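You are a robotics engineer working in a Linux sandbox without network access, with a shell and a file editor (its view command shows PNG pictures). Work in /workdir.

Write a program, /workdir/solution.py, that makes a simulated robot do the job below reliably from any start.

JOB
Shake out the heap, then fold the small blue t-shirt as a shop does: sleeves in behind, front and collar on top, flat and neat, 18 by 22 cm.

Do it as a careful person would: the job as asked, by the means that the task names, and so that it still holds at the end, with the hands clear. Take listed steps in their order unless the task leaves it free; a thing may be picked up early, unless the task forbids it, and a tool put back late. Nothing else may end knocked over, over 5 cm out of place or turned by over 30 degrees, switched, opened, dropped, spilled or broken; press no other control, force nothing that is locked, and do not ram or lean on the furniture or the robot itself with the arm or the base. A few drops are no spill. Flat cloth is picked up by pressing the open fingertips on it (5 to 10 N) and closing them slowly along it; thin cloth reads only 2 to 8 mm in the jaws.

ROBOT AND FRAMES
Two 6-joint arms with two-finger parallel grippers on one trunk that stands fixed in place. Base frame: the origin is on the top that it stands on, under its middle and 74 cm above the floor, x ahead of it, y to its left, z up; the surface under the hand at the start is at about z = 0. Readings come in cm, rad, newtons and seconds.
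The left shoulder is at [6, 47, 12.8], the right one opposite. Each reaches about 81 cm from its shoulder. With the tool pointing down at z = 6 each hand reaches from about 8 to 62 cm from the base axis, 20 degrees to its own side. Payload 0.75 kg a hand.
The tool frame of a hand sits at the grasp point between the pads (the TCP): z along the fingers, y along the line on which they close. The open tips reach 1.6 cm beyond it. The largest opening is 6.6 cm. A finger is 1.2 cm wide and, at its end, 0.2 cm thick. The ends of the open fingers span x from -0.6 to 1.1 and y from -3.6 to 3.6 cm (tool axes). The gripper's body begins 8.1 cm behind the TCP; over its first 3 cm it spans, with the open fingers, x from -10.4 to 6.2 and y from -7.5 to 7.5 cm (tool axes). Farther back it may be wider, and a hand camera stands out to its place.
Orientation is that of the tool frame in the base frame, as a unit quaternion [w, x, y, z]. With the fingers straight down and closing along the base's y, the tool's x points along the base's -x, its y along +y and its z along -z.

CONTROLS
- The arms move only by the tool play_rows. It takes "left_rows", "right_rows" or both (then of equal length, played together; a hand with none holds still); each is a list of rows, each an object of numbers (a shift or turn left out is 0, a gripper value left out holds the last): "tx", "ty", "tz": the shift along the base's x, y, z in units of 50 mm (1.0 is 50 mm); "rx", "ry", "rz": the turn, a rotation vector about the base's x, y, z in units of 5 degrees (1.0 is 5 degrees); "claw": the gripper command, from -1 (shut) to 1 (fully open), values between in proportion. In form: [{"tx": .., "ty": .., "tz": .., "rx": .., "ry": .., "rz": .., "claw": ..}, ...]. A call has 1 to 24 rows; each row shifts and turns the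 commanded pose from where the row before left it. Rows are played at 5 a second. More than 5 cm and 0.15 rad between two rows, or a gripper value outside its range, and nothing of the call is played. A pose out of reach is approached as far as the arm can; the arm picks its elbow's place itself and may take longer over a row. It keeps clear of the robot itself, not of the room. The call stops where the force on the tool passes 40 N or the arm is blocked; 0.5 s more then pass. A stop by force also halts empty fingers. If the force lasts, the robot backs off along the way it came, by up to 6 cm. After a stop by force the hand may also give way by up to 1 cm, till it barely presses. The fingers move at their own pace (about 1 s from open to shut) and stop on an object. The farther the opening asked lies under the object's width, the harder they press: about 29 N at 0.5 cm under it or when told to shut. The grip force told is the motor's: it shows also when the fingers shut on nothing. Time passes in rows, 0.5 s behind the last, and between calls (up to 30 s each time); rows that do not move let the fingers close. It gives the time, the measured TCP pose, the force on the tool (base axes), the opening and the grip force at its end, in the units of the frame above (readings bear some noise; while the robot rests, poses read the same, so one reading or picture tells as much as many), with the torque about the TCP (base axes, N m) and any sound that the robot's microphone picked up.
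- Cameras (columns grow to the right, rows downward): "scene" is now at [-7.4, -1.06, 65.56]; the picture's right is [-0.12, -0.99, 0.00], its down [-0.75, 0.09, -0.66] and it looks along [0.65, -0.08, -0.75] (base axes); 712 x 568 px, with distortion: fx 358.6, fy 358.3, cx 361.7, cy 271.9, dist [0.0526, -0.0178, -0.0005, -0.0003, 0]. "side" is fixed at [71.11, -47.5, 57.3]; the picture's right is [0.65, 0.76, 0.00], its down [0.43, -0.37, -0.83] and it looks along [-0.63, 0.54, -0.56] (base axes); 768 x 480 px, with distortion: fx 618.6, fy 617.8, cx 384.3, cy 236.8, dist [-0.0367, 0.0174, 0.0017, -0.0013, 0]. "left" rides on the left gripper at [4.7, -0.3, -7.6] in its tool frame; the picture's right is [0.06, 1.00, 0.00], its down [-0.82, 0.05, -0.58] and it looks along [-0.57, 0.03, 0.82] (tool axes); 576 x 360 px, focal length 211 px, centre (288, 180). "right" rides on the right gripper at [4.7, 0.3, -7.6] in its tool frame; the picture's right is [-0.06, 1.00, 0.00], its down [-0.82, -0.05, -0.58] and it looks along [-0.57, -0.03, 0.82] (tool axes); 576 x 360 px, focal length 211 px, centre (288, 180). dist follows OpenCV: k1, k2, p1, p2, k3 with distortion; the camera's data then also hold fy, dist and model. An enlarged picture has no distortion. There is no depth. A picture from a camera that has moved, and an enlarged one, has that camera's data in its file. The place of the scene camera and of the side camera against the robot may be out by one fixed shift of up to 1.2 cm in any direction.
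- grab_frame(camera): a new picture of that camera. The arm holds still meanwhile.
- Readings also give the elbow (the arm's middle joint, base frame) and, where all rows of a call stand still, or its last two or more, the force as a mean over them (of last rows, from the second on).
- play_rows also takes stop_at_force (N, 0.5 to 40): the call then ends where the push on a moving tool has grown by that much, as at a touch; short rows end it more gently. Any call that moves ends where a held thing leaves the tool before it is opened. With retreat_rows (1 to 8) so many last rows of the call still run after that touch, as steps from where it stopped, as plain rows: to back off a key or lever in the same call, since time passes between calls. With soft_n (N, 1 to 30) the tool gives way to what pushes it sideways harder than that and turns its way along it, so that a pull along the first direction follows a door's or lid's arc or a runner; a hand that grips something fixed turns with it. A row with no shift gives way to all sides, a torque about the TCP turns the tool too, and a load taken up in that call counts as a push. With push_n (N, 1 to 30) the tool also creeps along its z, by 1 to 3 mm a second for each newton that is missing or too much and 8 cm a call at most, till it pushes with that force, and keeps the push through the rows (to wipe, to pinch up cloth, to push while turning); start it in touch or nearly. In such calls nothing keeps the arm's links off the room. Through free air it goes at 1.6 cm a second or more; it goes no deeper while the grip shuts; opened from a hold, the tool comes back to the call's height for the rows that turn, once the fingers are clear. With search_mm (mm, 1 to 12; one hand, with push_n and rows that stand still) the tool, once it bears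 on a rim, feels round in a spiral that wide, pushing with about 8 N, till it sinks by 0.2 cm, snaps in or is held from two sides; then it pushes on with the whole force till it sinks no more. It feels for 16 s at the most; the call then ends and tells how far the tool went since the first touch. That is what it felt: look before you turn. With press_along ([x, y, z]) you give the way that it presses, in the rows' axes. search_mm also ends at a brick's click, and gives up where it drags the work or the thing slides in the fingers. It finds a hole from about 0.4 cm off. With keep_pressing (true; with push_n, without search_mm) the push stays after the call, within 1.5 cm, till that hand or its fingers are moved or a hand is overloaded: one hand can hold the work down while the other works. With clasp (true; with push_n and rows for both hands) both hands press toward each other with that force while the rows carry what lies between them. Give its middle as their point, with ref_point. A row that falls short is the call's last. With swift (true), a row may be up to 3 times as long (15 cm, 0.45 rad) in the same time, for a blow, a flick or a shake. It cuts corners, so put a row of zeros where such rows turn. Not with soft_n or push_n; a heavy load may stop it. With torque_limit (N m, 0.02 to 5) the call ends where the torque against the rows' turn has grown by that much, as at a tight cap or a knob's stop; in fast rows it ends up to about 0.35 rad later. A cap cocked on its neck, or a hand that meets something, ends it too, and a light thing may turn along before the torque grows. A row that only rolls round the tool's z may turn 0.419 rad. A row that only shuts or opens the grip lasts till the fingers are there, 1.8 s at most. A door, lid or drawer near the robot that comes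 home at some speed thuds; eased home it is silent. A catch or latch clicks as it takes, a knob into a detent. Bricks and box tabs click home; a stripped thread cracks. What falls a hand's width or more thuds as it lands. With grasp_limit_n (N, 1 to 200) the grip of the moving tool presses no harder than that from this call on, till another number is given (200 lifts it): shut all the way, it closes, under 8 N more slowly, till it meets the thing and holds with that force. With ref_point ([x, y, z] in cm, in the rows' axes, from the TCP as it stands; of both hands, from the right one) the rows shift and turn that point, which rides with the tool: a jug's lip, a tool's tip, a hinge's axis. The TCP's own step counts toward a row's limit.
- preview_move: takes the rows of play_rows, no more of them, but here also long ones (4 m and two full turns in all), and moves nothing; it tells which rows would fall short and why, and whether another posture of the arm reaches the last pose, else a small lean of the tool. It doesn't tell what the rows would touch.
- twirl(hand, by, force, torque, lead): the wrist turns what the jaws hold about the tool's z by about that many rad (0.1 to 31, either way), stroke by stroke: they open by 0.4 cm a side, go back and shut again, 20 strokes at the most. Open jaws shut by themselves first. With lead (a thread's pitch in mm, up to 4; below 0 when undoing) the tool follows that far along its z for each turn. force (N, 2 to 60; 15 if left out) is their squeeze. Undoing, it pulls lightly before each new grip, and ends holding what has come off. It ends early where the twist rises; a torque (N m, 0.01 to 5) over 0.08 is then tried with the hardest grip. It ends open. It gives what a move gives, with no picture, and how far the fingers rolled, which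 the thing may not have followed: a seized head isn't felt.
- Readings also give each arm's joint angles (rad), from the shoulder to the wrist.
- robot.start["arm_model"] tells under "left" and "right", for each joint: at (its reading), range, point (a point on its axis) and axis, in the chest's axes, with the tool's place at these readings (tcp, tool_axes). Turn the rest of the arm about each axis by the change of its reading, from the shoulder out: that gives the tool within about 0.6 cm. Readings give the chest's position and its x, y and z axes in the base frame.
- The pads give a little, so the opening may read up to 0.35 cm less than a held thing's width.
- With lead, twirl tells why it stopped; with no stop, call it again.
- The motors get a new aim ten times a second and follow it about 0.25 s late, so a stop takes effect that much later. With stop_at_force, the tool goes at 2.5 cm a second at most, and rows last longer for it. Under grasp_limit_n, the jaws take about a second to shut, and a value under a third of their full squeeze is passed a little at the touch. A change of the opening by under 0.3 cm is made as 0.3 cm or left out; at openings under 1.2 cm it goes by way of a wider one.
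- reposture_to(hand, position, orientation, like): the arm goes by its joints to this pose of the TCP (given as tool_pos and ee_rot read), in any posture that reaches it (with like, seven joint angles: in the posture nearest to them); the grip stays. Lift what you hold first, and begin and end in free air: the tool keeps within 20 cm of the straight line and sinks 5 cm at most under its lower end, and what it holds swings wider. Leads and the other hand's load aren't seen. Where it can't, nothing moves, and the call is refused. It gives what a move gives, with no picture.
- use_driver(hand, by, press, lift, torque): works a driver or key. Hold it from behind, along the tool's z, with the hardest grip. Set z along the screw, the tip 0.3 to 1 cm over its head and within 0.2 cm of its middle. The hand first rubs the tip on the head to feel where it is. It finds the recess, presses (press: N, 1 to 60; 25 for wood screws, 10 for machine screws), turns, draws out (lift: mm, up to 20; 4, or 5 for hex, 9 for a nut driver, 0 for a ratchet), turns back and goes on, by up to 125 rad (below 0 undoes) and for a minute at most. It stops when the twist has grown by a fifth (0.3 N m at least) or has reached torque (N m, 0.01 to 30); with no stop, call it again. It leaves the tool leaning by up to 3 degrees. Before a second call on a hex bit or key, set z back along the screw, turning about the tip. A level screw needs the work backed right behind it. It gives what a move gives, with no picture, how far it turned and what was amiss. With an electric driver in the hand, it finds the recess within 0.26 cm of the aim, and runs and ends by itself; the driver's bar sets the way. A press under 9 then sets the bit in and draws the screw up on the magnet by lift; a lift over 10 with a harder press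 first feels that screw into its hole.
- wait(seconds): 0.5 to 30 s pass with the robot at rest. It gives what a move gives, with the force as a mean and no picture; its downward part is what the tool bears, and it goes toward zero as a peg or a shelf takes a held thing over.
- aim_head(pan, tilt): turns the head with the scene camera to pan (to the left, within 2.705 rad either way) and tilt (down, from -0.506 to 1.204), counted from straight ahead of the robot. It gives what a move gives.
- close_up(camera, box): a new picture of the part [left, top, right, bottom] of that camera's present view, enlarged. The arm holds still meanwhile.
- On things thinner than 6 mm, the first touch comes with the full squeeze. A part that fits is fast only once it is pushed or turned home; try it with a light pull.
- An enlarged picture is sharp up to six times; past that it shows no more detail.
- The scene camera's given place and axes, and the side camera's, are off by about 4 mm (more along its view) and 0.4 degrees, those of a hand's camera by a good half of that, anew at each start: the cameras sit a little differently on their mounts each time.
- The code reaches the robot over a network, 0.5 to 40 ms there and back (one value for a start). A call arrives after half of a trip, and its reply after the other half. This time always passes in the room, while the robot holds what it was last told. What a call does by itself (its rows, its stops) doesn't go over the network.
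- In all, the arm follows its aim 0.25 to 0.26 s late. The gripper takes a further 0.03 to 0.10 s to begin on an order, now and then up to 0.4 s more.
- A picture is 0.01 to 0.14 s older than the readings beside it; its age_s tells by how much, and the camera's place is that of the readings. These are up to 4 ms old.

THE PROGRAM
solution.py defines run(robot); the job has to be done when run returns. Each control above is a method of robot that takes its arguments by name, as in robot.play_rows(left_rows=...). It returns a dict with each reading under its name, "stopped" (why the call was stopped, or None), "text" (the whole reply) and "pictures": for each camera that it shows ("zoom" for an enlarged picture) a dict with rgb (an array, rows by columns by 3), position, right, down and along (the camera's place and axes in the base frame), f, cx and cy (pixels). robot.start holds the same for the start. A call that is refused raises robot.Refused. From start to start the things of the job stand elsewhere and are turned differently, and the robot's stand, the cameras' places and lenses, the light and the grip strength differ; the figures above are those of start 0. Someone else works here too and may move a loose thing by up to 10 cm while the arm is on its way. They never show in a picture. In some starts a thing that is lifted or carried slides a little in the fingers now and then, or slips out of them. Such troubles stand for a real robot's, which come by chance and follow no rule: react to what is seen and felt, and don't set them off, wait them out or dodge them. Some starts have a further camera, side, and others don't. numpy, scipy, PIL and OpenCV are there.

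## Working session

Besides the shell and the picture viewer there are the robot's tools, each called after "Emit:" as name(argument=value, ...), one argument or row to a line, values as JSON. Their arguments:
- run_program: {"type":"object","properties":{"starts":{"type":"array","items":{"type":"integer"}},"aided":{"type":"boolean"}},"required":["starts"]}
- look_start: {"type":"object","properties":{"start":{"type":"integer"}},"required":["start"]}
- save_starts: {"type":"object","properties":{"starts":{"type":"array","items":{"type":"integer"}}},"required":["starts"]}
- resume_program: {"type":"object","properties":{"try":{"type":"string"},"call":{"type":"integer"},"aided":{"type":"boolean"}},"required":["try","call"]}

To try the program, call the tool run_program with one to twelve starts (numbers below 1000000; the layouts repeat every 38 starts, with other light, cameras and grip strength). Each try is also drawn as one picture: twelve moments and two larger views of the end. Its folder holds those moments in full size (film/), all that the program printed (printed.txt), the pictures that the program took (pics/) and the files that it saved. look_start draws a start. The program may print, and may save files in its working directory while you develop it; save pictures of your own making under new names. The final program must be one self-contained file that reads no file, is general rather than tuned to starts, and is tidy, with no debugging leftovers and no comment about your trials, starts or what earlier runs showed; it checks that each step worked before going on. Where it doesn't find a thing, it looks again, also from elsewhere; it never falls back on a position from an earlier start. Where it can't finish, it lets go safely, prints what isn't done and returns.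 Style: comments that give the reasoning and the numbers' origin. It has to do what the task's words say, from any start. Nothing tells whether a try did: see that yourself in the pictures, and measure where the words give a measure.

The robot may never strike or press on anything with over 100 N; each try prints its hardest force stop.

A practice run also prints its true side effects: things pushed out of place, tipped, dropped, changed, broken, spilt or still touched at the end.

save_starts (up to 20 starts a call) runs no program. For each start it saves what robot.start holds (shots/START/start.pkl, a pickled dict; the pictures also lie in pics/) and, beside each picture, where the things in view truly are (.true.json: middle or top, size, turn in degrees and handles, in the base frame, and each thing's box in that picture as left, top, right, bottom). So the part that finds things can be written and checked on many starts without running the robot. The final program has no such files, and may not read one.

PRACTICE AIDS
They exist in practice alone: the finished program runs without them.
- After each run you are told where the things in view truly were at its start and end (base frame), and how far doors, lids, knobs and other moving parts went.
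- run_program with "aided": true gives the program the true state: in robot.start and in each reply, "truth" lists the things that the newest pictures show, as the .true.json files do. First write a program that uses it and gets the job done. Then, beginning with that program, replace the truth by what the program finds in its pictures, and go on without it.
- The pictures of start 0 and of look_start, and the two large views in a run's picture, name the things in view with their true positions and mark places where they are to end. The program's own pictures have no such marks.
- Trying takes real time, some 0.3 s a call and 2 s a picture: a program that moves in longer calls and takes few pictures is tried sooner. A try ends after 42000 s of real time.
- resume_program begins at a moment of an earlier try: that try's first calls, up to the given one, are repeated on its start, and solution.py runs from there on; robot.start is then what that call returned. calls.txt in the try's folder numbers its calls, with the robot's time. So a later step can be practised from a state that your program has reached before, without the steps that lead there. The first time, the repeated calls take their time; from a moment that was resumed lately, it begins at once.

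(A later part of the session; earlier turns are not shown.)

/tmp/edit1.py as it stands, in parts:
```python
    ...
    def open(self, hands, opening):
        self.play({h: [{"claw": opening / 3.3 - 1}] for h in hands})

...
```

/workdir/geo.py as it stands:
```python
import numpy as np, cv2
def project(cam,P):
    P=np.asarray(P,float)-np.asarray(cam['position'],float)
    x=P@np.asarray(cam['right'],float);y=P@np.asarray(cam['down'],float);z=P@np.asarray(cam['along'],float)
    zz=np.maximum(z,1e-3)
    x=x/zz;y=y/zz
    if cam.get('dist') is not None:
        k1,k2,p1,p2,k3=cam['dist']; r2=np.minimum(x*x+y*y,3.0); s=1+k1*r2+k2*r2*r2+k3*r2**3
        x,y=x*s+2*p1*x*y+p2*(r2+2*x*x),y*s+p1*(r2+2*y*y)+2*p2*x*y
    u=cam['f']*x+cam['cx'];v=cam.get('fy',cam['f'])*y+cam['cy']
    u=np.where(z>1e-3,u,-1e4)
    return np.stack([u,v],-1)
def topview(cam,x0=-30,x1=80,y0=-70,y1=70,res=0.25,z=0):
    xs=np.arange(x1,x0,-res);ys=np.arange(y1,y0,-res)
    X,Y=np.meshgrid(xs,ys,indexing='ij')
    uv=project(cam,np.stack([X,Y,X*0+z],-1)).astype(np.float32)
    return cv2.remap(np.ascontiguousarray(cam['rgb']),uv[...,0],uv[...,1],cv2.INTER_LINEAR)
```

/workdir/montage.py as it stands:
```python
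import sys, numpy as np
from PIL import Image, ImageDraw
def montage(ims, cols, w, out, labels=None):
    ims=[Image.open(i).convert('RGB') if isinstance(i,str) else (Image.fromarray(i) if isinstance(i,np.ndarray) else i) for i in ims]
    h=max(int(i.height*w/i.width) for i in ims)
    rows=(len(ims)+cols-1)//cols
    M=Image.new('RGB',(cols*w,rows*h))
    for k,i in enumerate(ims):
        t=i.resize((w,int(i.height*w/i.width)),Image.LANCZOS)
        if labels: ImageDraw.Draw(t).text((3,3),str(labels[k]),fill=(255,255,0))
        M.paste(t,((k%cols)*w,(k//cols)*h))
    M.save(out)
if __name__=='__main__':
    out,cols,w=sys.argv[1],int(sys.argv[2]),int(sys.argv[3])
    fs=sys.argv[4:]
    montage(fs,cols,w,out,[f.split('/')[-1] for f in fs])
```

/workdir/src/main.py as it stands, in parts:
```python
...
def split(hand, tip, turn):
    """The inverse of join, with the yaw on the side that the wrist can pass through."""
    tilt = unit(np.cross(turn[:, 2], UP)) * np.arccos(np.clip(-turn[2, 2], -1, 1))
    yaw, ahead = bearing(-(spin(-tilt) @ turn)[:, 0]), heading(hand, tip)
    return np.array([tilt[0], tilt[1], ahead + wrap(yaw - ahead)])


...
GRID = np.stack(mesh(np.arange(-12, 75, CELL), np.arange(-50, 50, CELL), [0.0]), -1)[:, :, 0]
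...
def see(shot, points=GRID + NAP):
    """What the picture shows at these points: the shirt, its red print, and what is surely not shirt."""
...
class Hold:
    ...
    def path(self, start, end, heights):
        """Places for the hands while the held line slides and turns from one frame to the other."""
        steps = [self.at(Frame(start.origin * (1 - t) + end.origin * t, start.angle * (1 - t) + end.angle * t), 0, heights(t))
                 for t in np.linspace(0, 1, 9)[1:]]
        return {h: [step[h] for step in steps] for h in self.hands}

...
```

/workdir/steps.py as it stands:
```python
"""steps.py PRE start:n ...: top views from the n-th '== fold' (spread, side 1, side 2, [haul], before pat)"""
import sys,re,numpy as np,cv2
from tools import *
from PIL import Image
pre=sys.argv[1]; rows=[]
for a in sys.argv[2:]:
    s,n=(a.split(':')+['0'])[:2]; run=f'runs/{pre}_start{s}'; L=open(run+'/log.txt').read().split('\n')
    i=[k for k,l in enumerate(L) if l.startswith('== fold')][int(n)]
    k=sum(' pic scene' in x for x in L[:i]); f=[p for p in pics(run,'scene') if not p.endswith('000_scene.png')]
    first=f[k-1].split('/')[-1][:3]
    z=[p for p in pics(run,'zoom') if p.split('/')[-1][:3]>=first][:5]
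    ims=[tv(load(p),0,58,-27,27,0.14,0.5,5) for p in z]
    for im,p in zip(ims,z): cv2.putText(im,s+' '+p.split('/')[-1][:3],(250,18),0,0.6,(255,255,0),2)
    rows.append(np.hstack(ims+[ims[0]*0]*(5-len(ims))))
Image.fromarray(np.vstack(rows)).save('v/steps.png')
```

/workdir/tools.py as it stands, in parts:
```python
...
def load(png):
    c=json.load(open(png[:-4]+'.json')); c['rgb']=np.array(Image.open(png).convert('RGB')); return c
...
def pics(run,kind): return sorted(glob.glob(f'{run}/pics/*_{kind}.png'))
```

View /workdir/v/steps1.png

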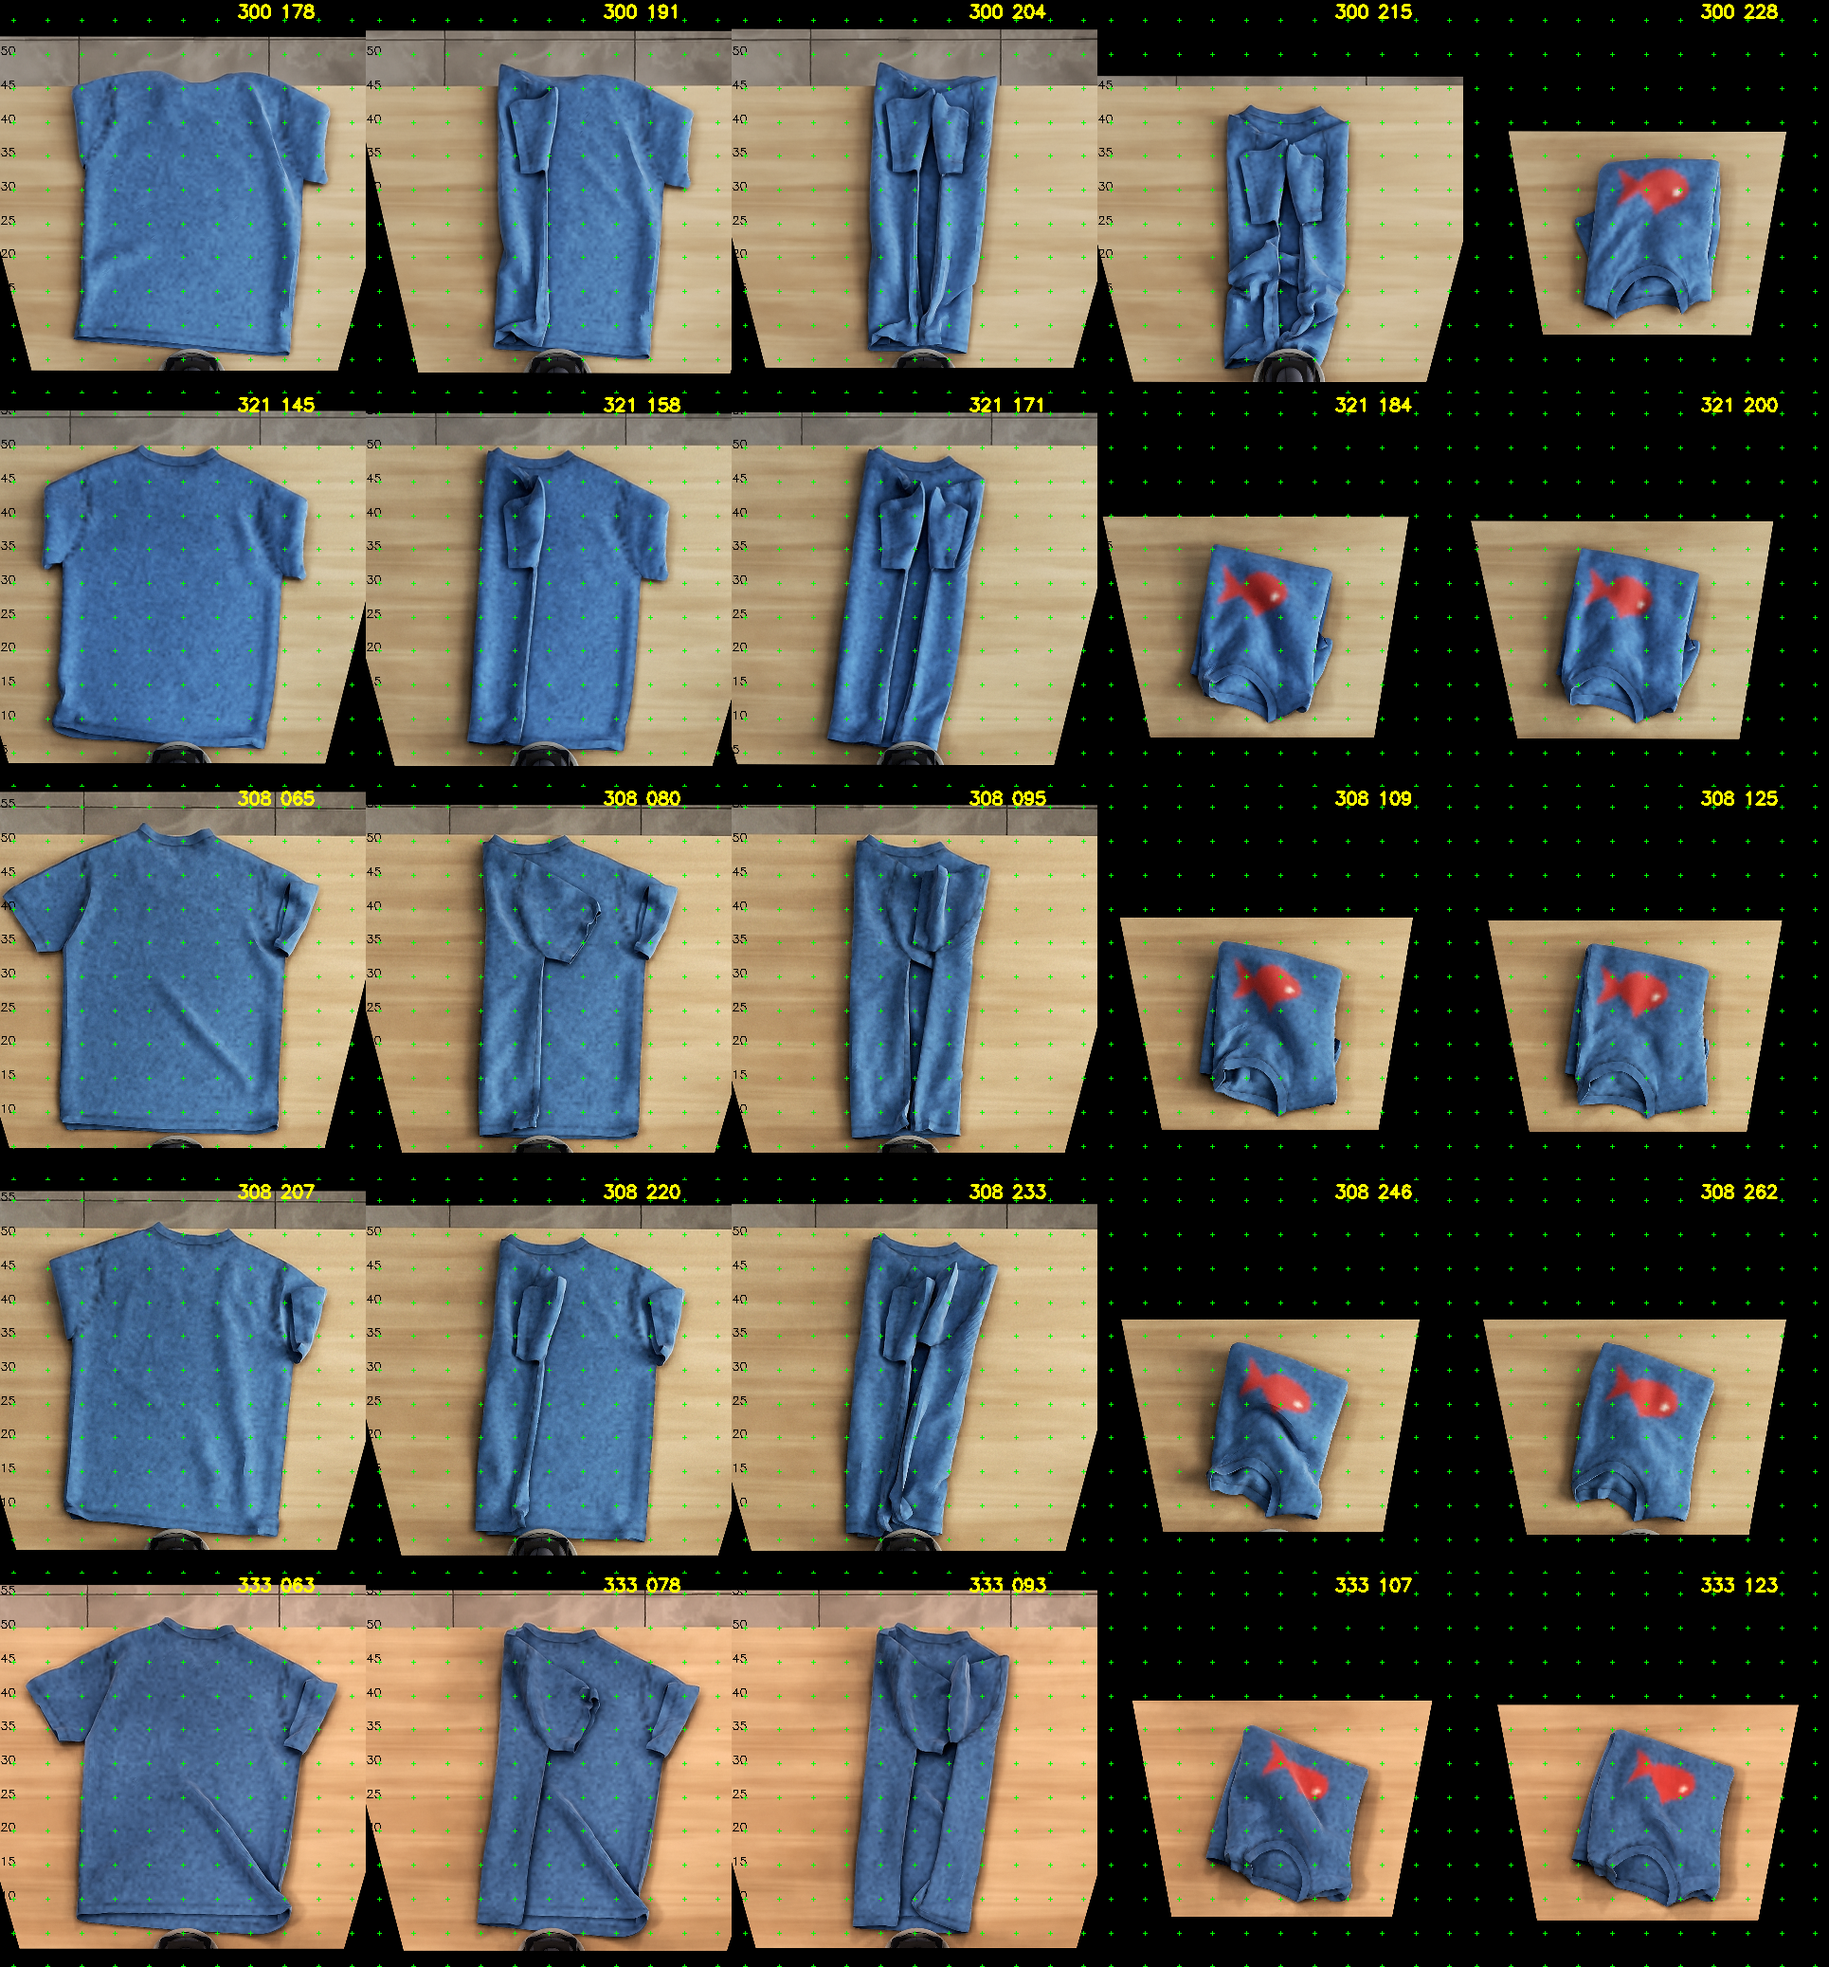

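```bash
cd /workdir && python3 steps.py 016 312 314 316 322 335 && for s in 312 314 316 322 335; do echo == $s; grep -a 'spread?\|fold goal\|side done\|across\|RESULT' runs/016_start$s/log.txt | tail -7 | cut -c1-170; done; cat tools.py
```

```text
== 312
spread? [12.8, -2.78, 0.0] 8.63 width 31.25 length 42.46 low 1.0 high 1.0 sleeves [24.24, 25.03]
fold goal [8.3, 0.03] spare -0.06
side done: width 25.05 length 42.73 lines [12.38, 0.0] [-11.06, -0.18]
fold goal [4.22, 0.05] spare 0.43
side done: width 17.3 length 42.53 lines [8.29, 0.02] [-8.3, -0.02]
across: length 42.54 line 37.71 travel 40.15 pull 2.98 hem [11.84, -2.06, 0.0]
RESULT 18.74 21.92 fill 0.96 fish 37.2 post 8.48
== 314
fold goal [8.3, 0.03] spare -0.01
side done: width 24.36 length 42.31 lines [12.35, -0.01] [-10.07, -0.23]
fold goal [4.24, 0.06] spare 1.25
fold goal [4.24, 0.06] spare 0.32
side done: width 18.42 length 43.0 lines [9.35, -0.01] [-9.39, 0.02]
across: length 43.0 line 37.92 travel 39.64 pull 4.33 hem [10.67, 1.36, 0.0]
RESULT 18.87 22.27 fill 0.97 fish 35.64 post 9.37
== 316
fold goal [8.3, 0.03] spare -0.19
side done: width 24.42 length 43.64 lines [12.04, 0.0] [-11.45, -0.07]
fold goal [4.6, 0.05] spare 1.55
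fold goal [4.6, 0.05] spare 0.15
side done: width 15.54 length 43.4 lines [7.24, 0.04] [-7.13, -0.05]
across: length 43.4 line 38.24 travel 39.48 pull 5.91 hem [8.59, -4.87, 0.0]
RESULT 16.98 23.03 fill 0.97 fish 29.44 post 7.2
== 322
spread? [9.8, 1.82, 0.0] -4.85 width 31.62 length 44.48 low 1.0 high 1.0 sleeves [24.08, 23.32]
fold goal [8.3, 0.03] spare 0.96
side done: width 23.98 length 44.35 lines [11.99, -0.0] [-10.09, -0.2]
fold goal [4.63, 0.06] spare -0.18
side done: width 17.03 length 44.25 lines [8.4, 0.01] [-8.51, -0.0]
across: length 44.25 line 39.11 travel 39.52 pull 5.53 hem [8.99, 0.36, 0.0]
RESULT 17.37 23.07 fill 0.98 fish 32.88 post 9.63
== 335
fold goal [8.3, 0.03] spare 0.5
side done: width 22.65 length 43.78 lines [11.22, 0.0] [-9.89, -0.15]
fold goal [5.38, 0.05] spare 1.69
fold goal [5.38, 0.05] spare -0.02
side done: width 17.47 length 43.67 lines [8.55, 0.01] [-8.58, -0.01]
across: length 43.67 line 38.3 travel 39.06 pull 4.26 hem [10.17, 1.28, 0.0]
RESULT 18.59 22.54 fill 0.95 fish 34.2 post 10.39
import json,glob,re,ast,numpy as np,cv2
from PIL import Image
from montage import montage
from geo import project
def load(png):
    c=json.load(open(png[:-4]+'.json')); c['rgb']=np.array(Image.open(png).convert('RGB')); return c
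def tv(cam,x0=5,x1=48,y0=-30,y1=30,res=0.0625,z=0.5,grid=5,marks=None):
    xs=np.arange(x1,x0,-res);ys=np.arange(y1,y0,-res)
    X,Y=np.meshgrid(xs,ys,indexing='ij')
    uv=project(cam,np.stack([X,Y,X*0+z],-1)).astype(np.float32)
    T=cv2.remap(np.ascontiguousarray(cam['rgb']),uv[...,0],uv[...,1],cv2.INTER_CUBIC)
    px=lambda p:(int(round((y1-p[1])/res)),int(round((x1-p[0])/res)))
    if grid:
        for x in np.arange(np.ceil(x0/grid)*grid,x1,grid):
            cv2.putText(T,str(int(x)),px((x,y1)),0,0.4,(0,0,0),1)
            for y in np.arange(np.ceil(y0/grid)*grid,y1,grid): cv2.drawMarker(T,px((x,y)),(0,255,0),0,5)
        for y in np.arange(np.ceil(y0/grid)*grid,y1,grid): cv2.putText(T,str(int(y)),px((x0+.3,y)),0,0.4,(0,0,0),1)
    for k,p in enumerate(marks or []):
        cv2.circle(T,px(p),4,(255,255,0),1); cv2.putText(T,'HHSSN'[k%5],(px(p)[0]+5,px(p)[1]),0,0.5,(255,255,0),1)
    return T
def truths(run):
    out=[]
    for l in open(run+'/printed.txt'):
        if ' pic scene' in l: out.append(ast.literal_eval(l[l.index('[{'):])[0])
    return out
def pics(run,kind): return sorted(glob.glob(f'{run}/pics/*_{kind}.png'))
```

View /workdir/v/steps.png

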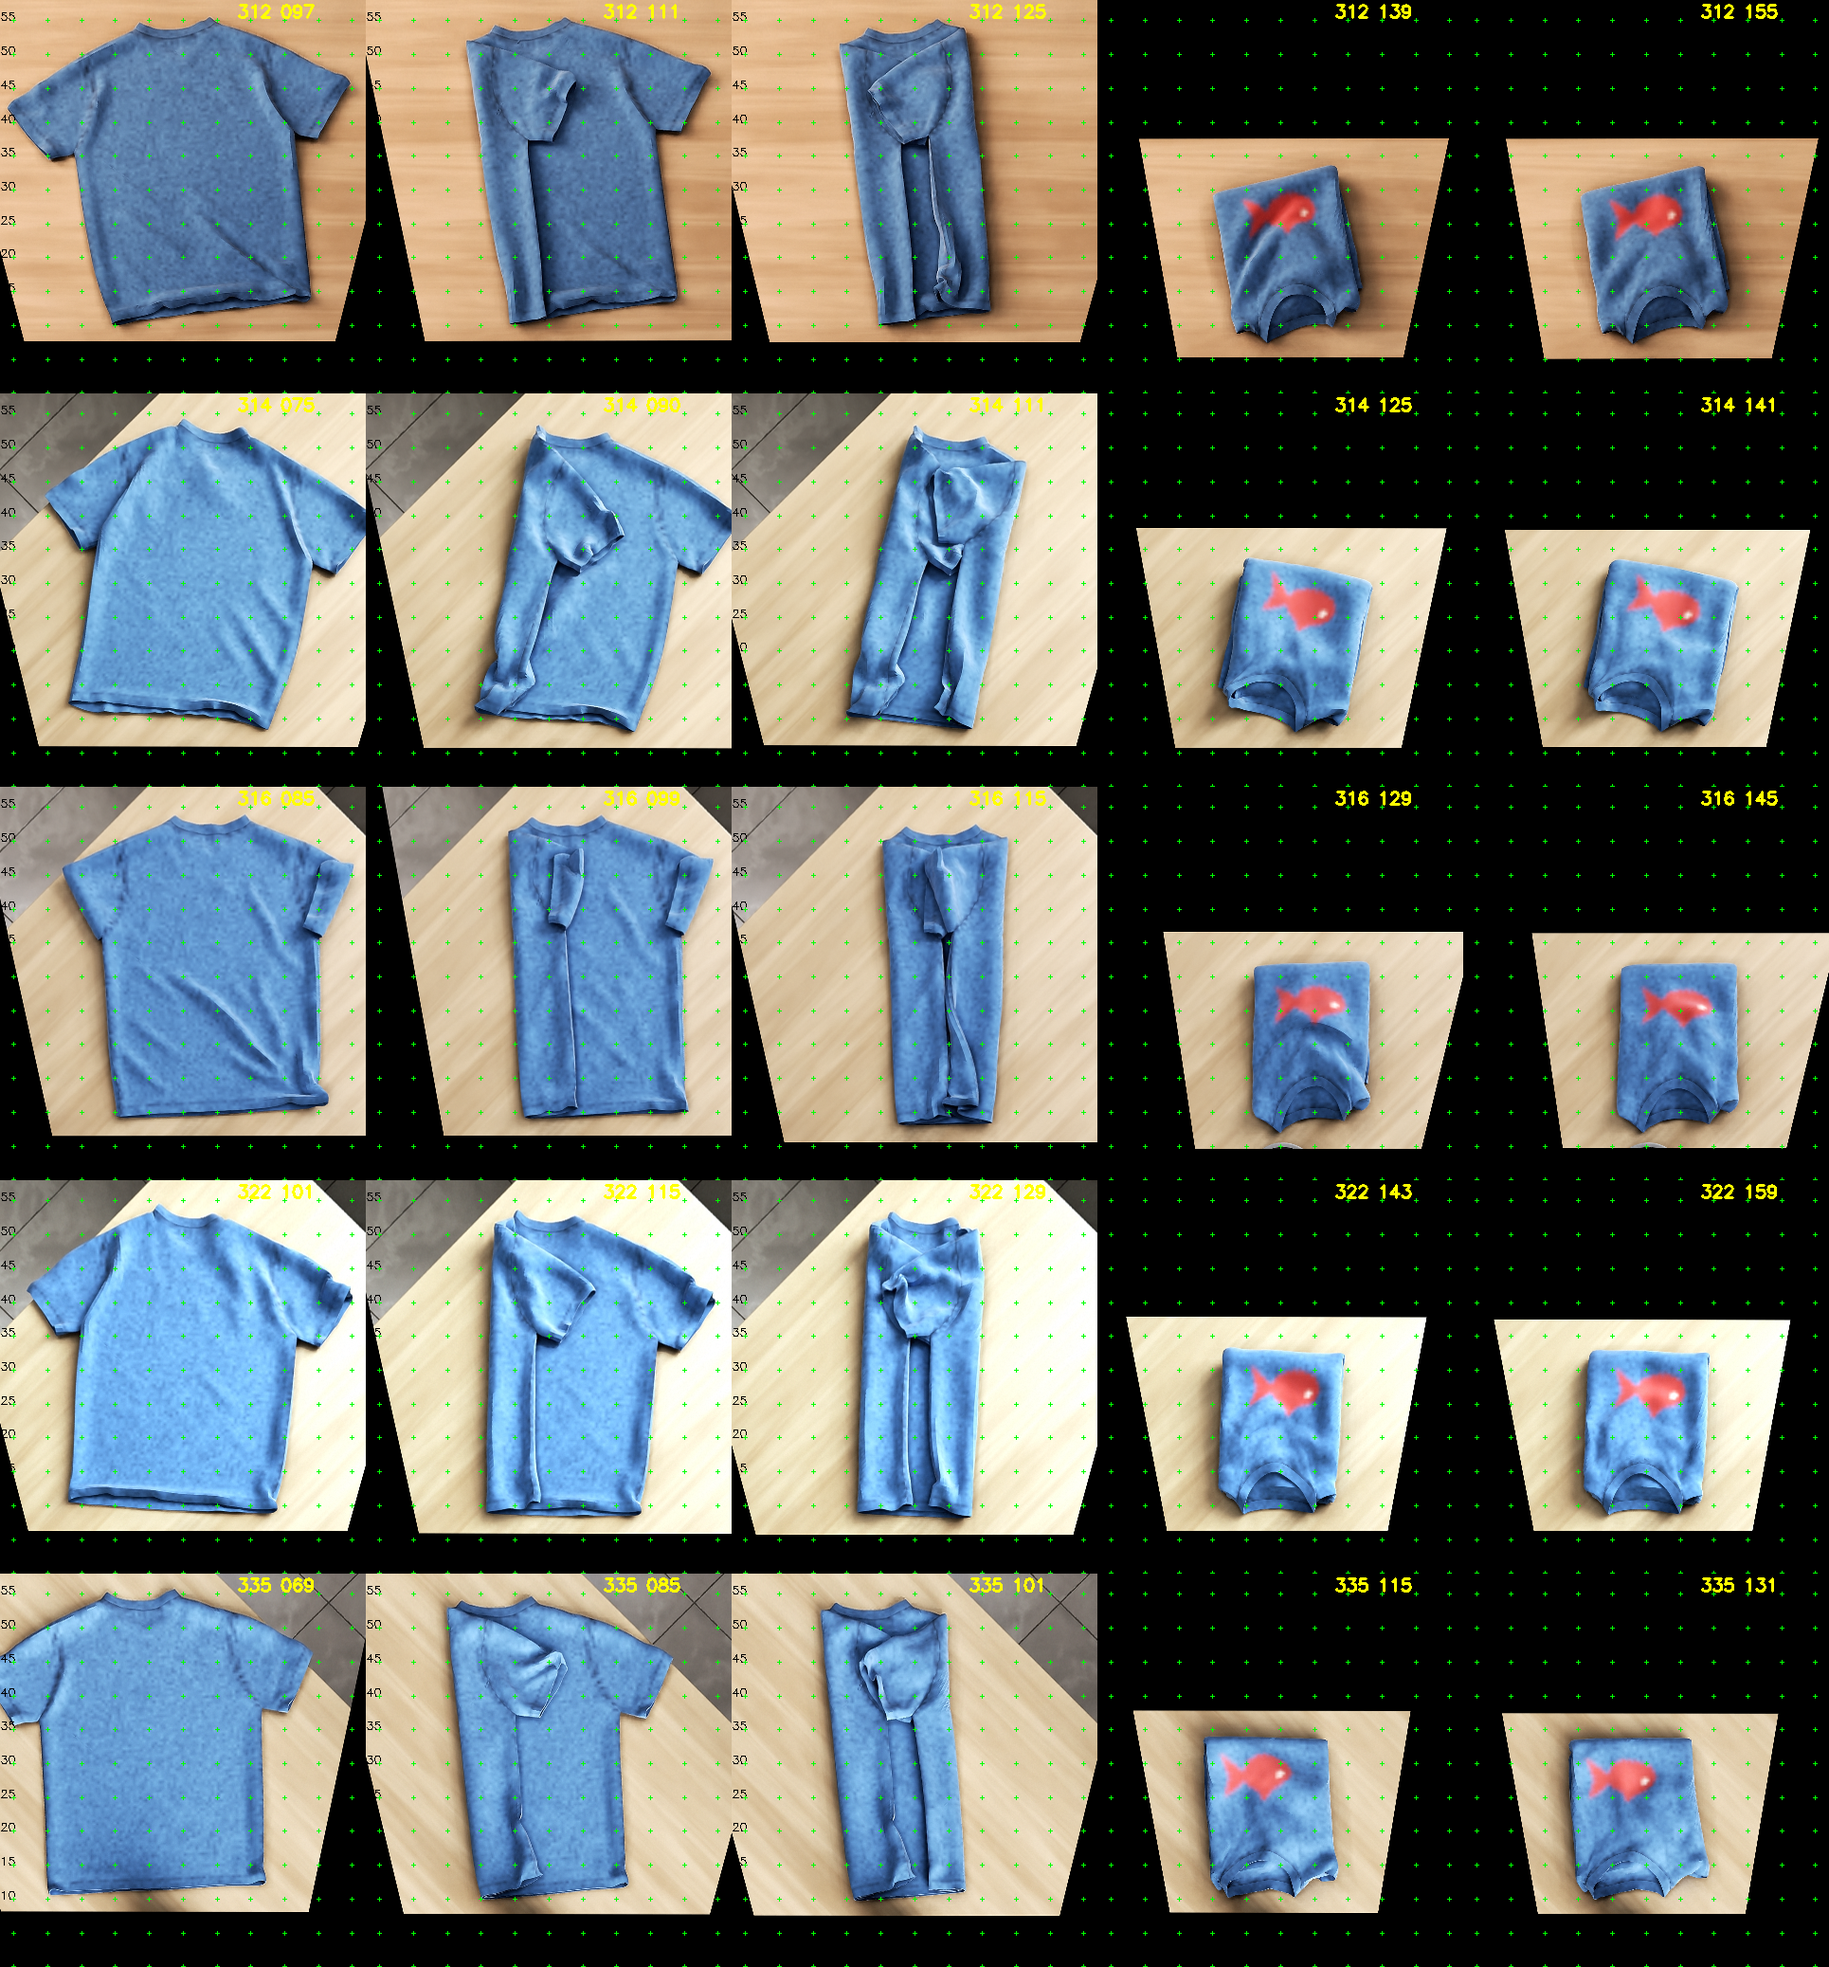

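```bash
cd /workdir && python3 steps.py 016 303 306 326 && for s in 303 306 326; do echo == $s; grep -a 'spread?\|fold goal\|side done\|across\|RESULT' runs/016_start$s/log.txt | tail -9 | cut -c1-170; done
cat > skew.py <<'EOF'
import sys,re,glob,ast,numpy as np,cv2
sys.path.insert(0,'src'); import main as M
from tools import *
for run in sorted(glob.glob('runs/01[36]_start*')):
    L=open(run+'/log.txt').read().split('\n')
    f=[p for p in pics(run,'scene') if not p.endswith('000_scene.png')]
    for i,l in enumerate(L):
        if not l.startswith('across:'): continue
        j=max(k for k in range(i) if L[k].startswith('pinch '))
        g=ast.literal_eval(re.search(r'\{.*\}',L[j]).group(0))
        k=sum(' pic scene' in x for x in L[:j])
        v=M.see(load(f[k-1])); P=M.GRID[v.cloth][:,:2]
        xs=np.arange(P[:,0].min()+6,P[:,0].max()-8,1.0)
        mid=[(P[abs(P[:,0]-x)<.3,1].max()+P[abs(P[:,0]-x)<.3,1].min())/2 for x in xs]
        a=np.arctan(np.polyfit(xs,mid,1)[0]); u=np.array([np.cos(a),np.sin(a)])
        du=(np.array(g['left'])-np.array(g['right']))@u
        b=[k for k in range(i,len(L)) if L[k].startswith('BEFORE') or L[k].startswith('RESULT')]
        if not b: continue
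        k=sum(' pic scene' in x for x in L[:b[0]])
        v=M.see(load(f[k-1]),M.GRID+1.5*M.UP); P=M.GRID[v.cloth][:,:2]; c=P[:,1].mean()
        ys=np.arange(c-6,c+6,.5); far=[P[abs(P[:,1]-y)<.3,0].max() for y in ys]
        e=-np.degrees(np.arctan(np.polyfit(ys,far,1)[0]))
        print(run[5:],'strip %.1f du %.1f foldline %.1f skew %.1f'%(np.degrees(a),du,e,e-np.degrees(a)),re.search(r'pull \S+',l).group(0),L[b[0]][:24])
EOF
cd /workdir && python3 skew.py
```

```text
== 303
fold goal [8.3, 0.03] spare 0.33
side done: width 23.64 length 36.03 lines [11.84, 0.0] [-11.71, -0.03]
fold goal [4.83, 0.05] spare 1.1
fold goal [4.83, 0.05] spare 0.0
side done: width 16.21 length 38.58 lines [7.8, 0.02] [-7.7, -0.03]
across: length 31.12 line 24.83 travel 37.2 pull 20.88 hem [5.23, 0.02, 0.0]
RESULT 20.05 21.91 fill 0.92 fish 33.48 post 9.65
spread? [10.34, 0.51, 0.0] -3.5 width 19.37 length 22.37 low 0.68 high 0.55 sleeves [11.05, 10.42]
spread? [8.66, 9.16, 0.0] 1.51 width 22.86 length 33.04 low 0.82 high 0.85 sleeves [12.6, 15.5]
== 306
spread? [5.79, -5.67, 0.0] -0.12 width 32.29 length 36.97 low 1.0 high 1.0 sleeves [20.34, 23.46]
fold goal [8.3, 0.03] spare 1.88
fold goal [8.3, 0.03] spare 0.11
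side done: width 23.93 length 39.18 lines [12.03, -0.0] [-10.14, -0.2]
fold goal [4.62, 0.05] spare 1.07
fold goal [4.62, 0.05] spare -0.12
side done: width 15.8 length 37.59 lines [6.9, 0.07] [-6.9, -0.07]
across: length 30.34 line 24.5 travel 38.13 pull 21.29 hem [5.81, -5.02, 0.0]
RESULT 20.0 23.21 fill 0.96 fish 36.2 post 7.4
== 326
fold goal [8.3, 0.03] spare 3.95
fold goal [8.3, 0.03] spare -0.2
side done: width 21.1 length 31.25 lines [10.85, -0.01] [-8.92, -0.13]
fold goal [5.75, 0.07] spare 0.43
side done: width 18.3 length 30.6 lines [8.69, 0.05] [-8.36, -0.06]
across: length 25.57 line 15.97 travel 30.61 pull 23.33 hem [6.96, -5.52, 0.0]
RESULT 26.08 20.67 fill 0.89 fish 13.32 post 9.51
spread? [9.18, -4.62, 0.0] 2.29 width 24.48 length 23.43 low 0.83 high 0.77 sleeves [12.85, 12.93]
spread? [7.99, 0.59, 0.0] -1.47 width 37.78 length 11.56 low 0.49 high 0.65 sleeves [20.74, 26.23]
013_start255 strip 2.7 du 1.1 foldline -0.1 skew -2.8 pull 3.63 BEFORE 18.17 22.86
013_start262 strip -5.9 du -2.4 foldline 14.6 skew 20.4 pull 15.03 BEFORE 22.5 20.05
013_start265 strip -3.4 du -1.8 foldline 6.1 skew 9.5 pull 18.0 BEFORE 21.96 21.81
013_start266 strip 2.6 du 1.3 foldline -5.2 skew -7.8 pull 4.05 BEFORE 18.6 22.73
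013_start267 strip -2.0 du 1.1 foldline -6.7 skew -4.7 pull 4.44 BEFORE 18.27 21.64
013_start268 strip -0.1 du 0.4 foldline 1.1 skew 1.1 pull 17.4 BEFORE 19.88 21.68
013_start271 strip -1.3 du 0.5 foldline -8.5 skew -7.2 pull 5.69 BEFORE 17.55 22.34
013_start273 strip 5.6 du 1.7 foldline -6.0 skew -11.6 pull 3.6 BEFORE 18.7 21.4
013_start275 strip 3.6 du 1.9 foldline 0.2 skew -3.4 pull 6.0 BEFORE 19.4 21.76
013_start279 strip 5.1 du 1.7 foldline 0.6 skew -4.5 pull 5.19 BEFORE 18.66 22.69
013_start283 strip 5.1 du 3.0 foldline -12.6 skew -17.7 pull 10.4 BEFORE 18.18 21.85
016_start300 strip -2.4 du -0.0 foldline 2.2 skew 4.5 pull 16.3 BEFORE 19.92 21.51
016_start303 strip -2.5 du -0.8 foldline -0.3 skew 2.3 pull 20.88 BEFORE 20.11 21.61
016_start306 strip 0.9 du 1.4 foldline -5.6 skew -6.5 pull 21.29 BEFORE 19.62 23.17
016_start308 strip -4.0 du 2.2 foldline -12.1 skew -8.1 pull 9.0 BEFORE 19.63 22.33
016_start308 strip -8.9 du 1.2 foldline -17.8 skew -8.9 pull 9.0 BEFORE 17.21 22.33
016_start312 strip 6.5 du 0.1 foldline 13.6 skew 7.1 pull 2.98 BEFORE 18.62 21.68
016_start314 strip -11.8 du 1.7 foldline -9.2 skew 2.6 pull 4.33 BEFORE 18.78 22.4
016_start316 strip 0.1 du -0.2 foldline 1.6 skew 1.5 pull 5.91 BEFORE 16.57 23.43
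016_start321 strip -8.1 du 1.4 foldline -13.3 skew -5.2 pull 9.0 BEFORE 18.81 22.51
016_start322 strip -2.5 du 0.1 foldline -3.5 skew -1.0 pull 5.53 BEFORE 17.26 22.97
016_start326 strip 6.3 du 6.7 foldline -13.9 skew -20.2 pull 23.33 BEFORE 26.16 20.86
016_start333 strip -6.9 du 2.1 foldline -20.6 skew -13.7 pull 9.0 BEFORE 20.57 21.03
016_start335 strip 5.6 du 2.5 foldline -1.7 skew -7.2 pull 4.26 BEFORE 17.93 22.58
```

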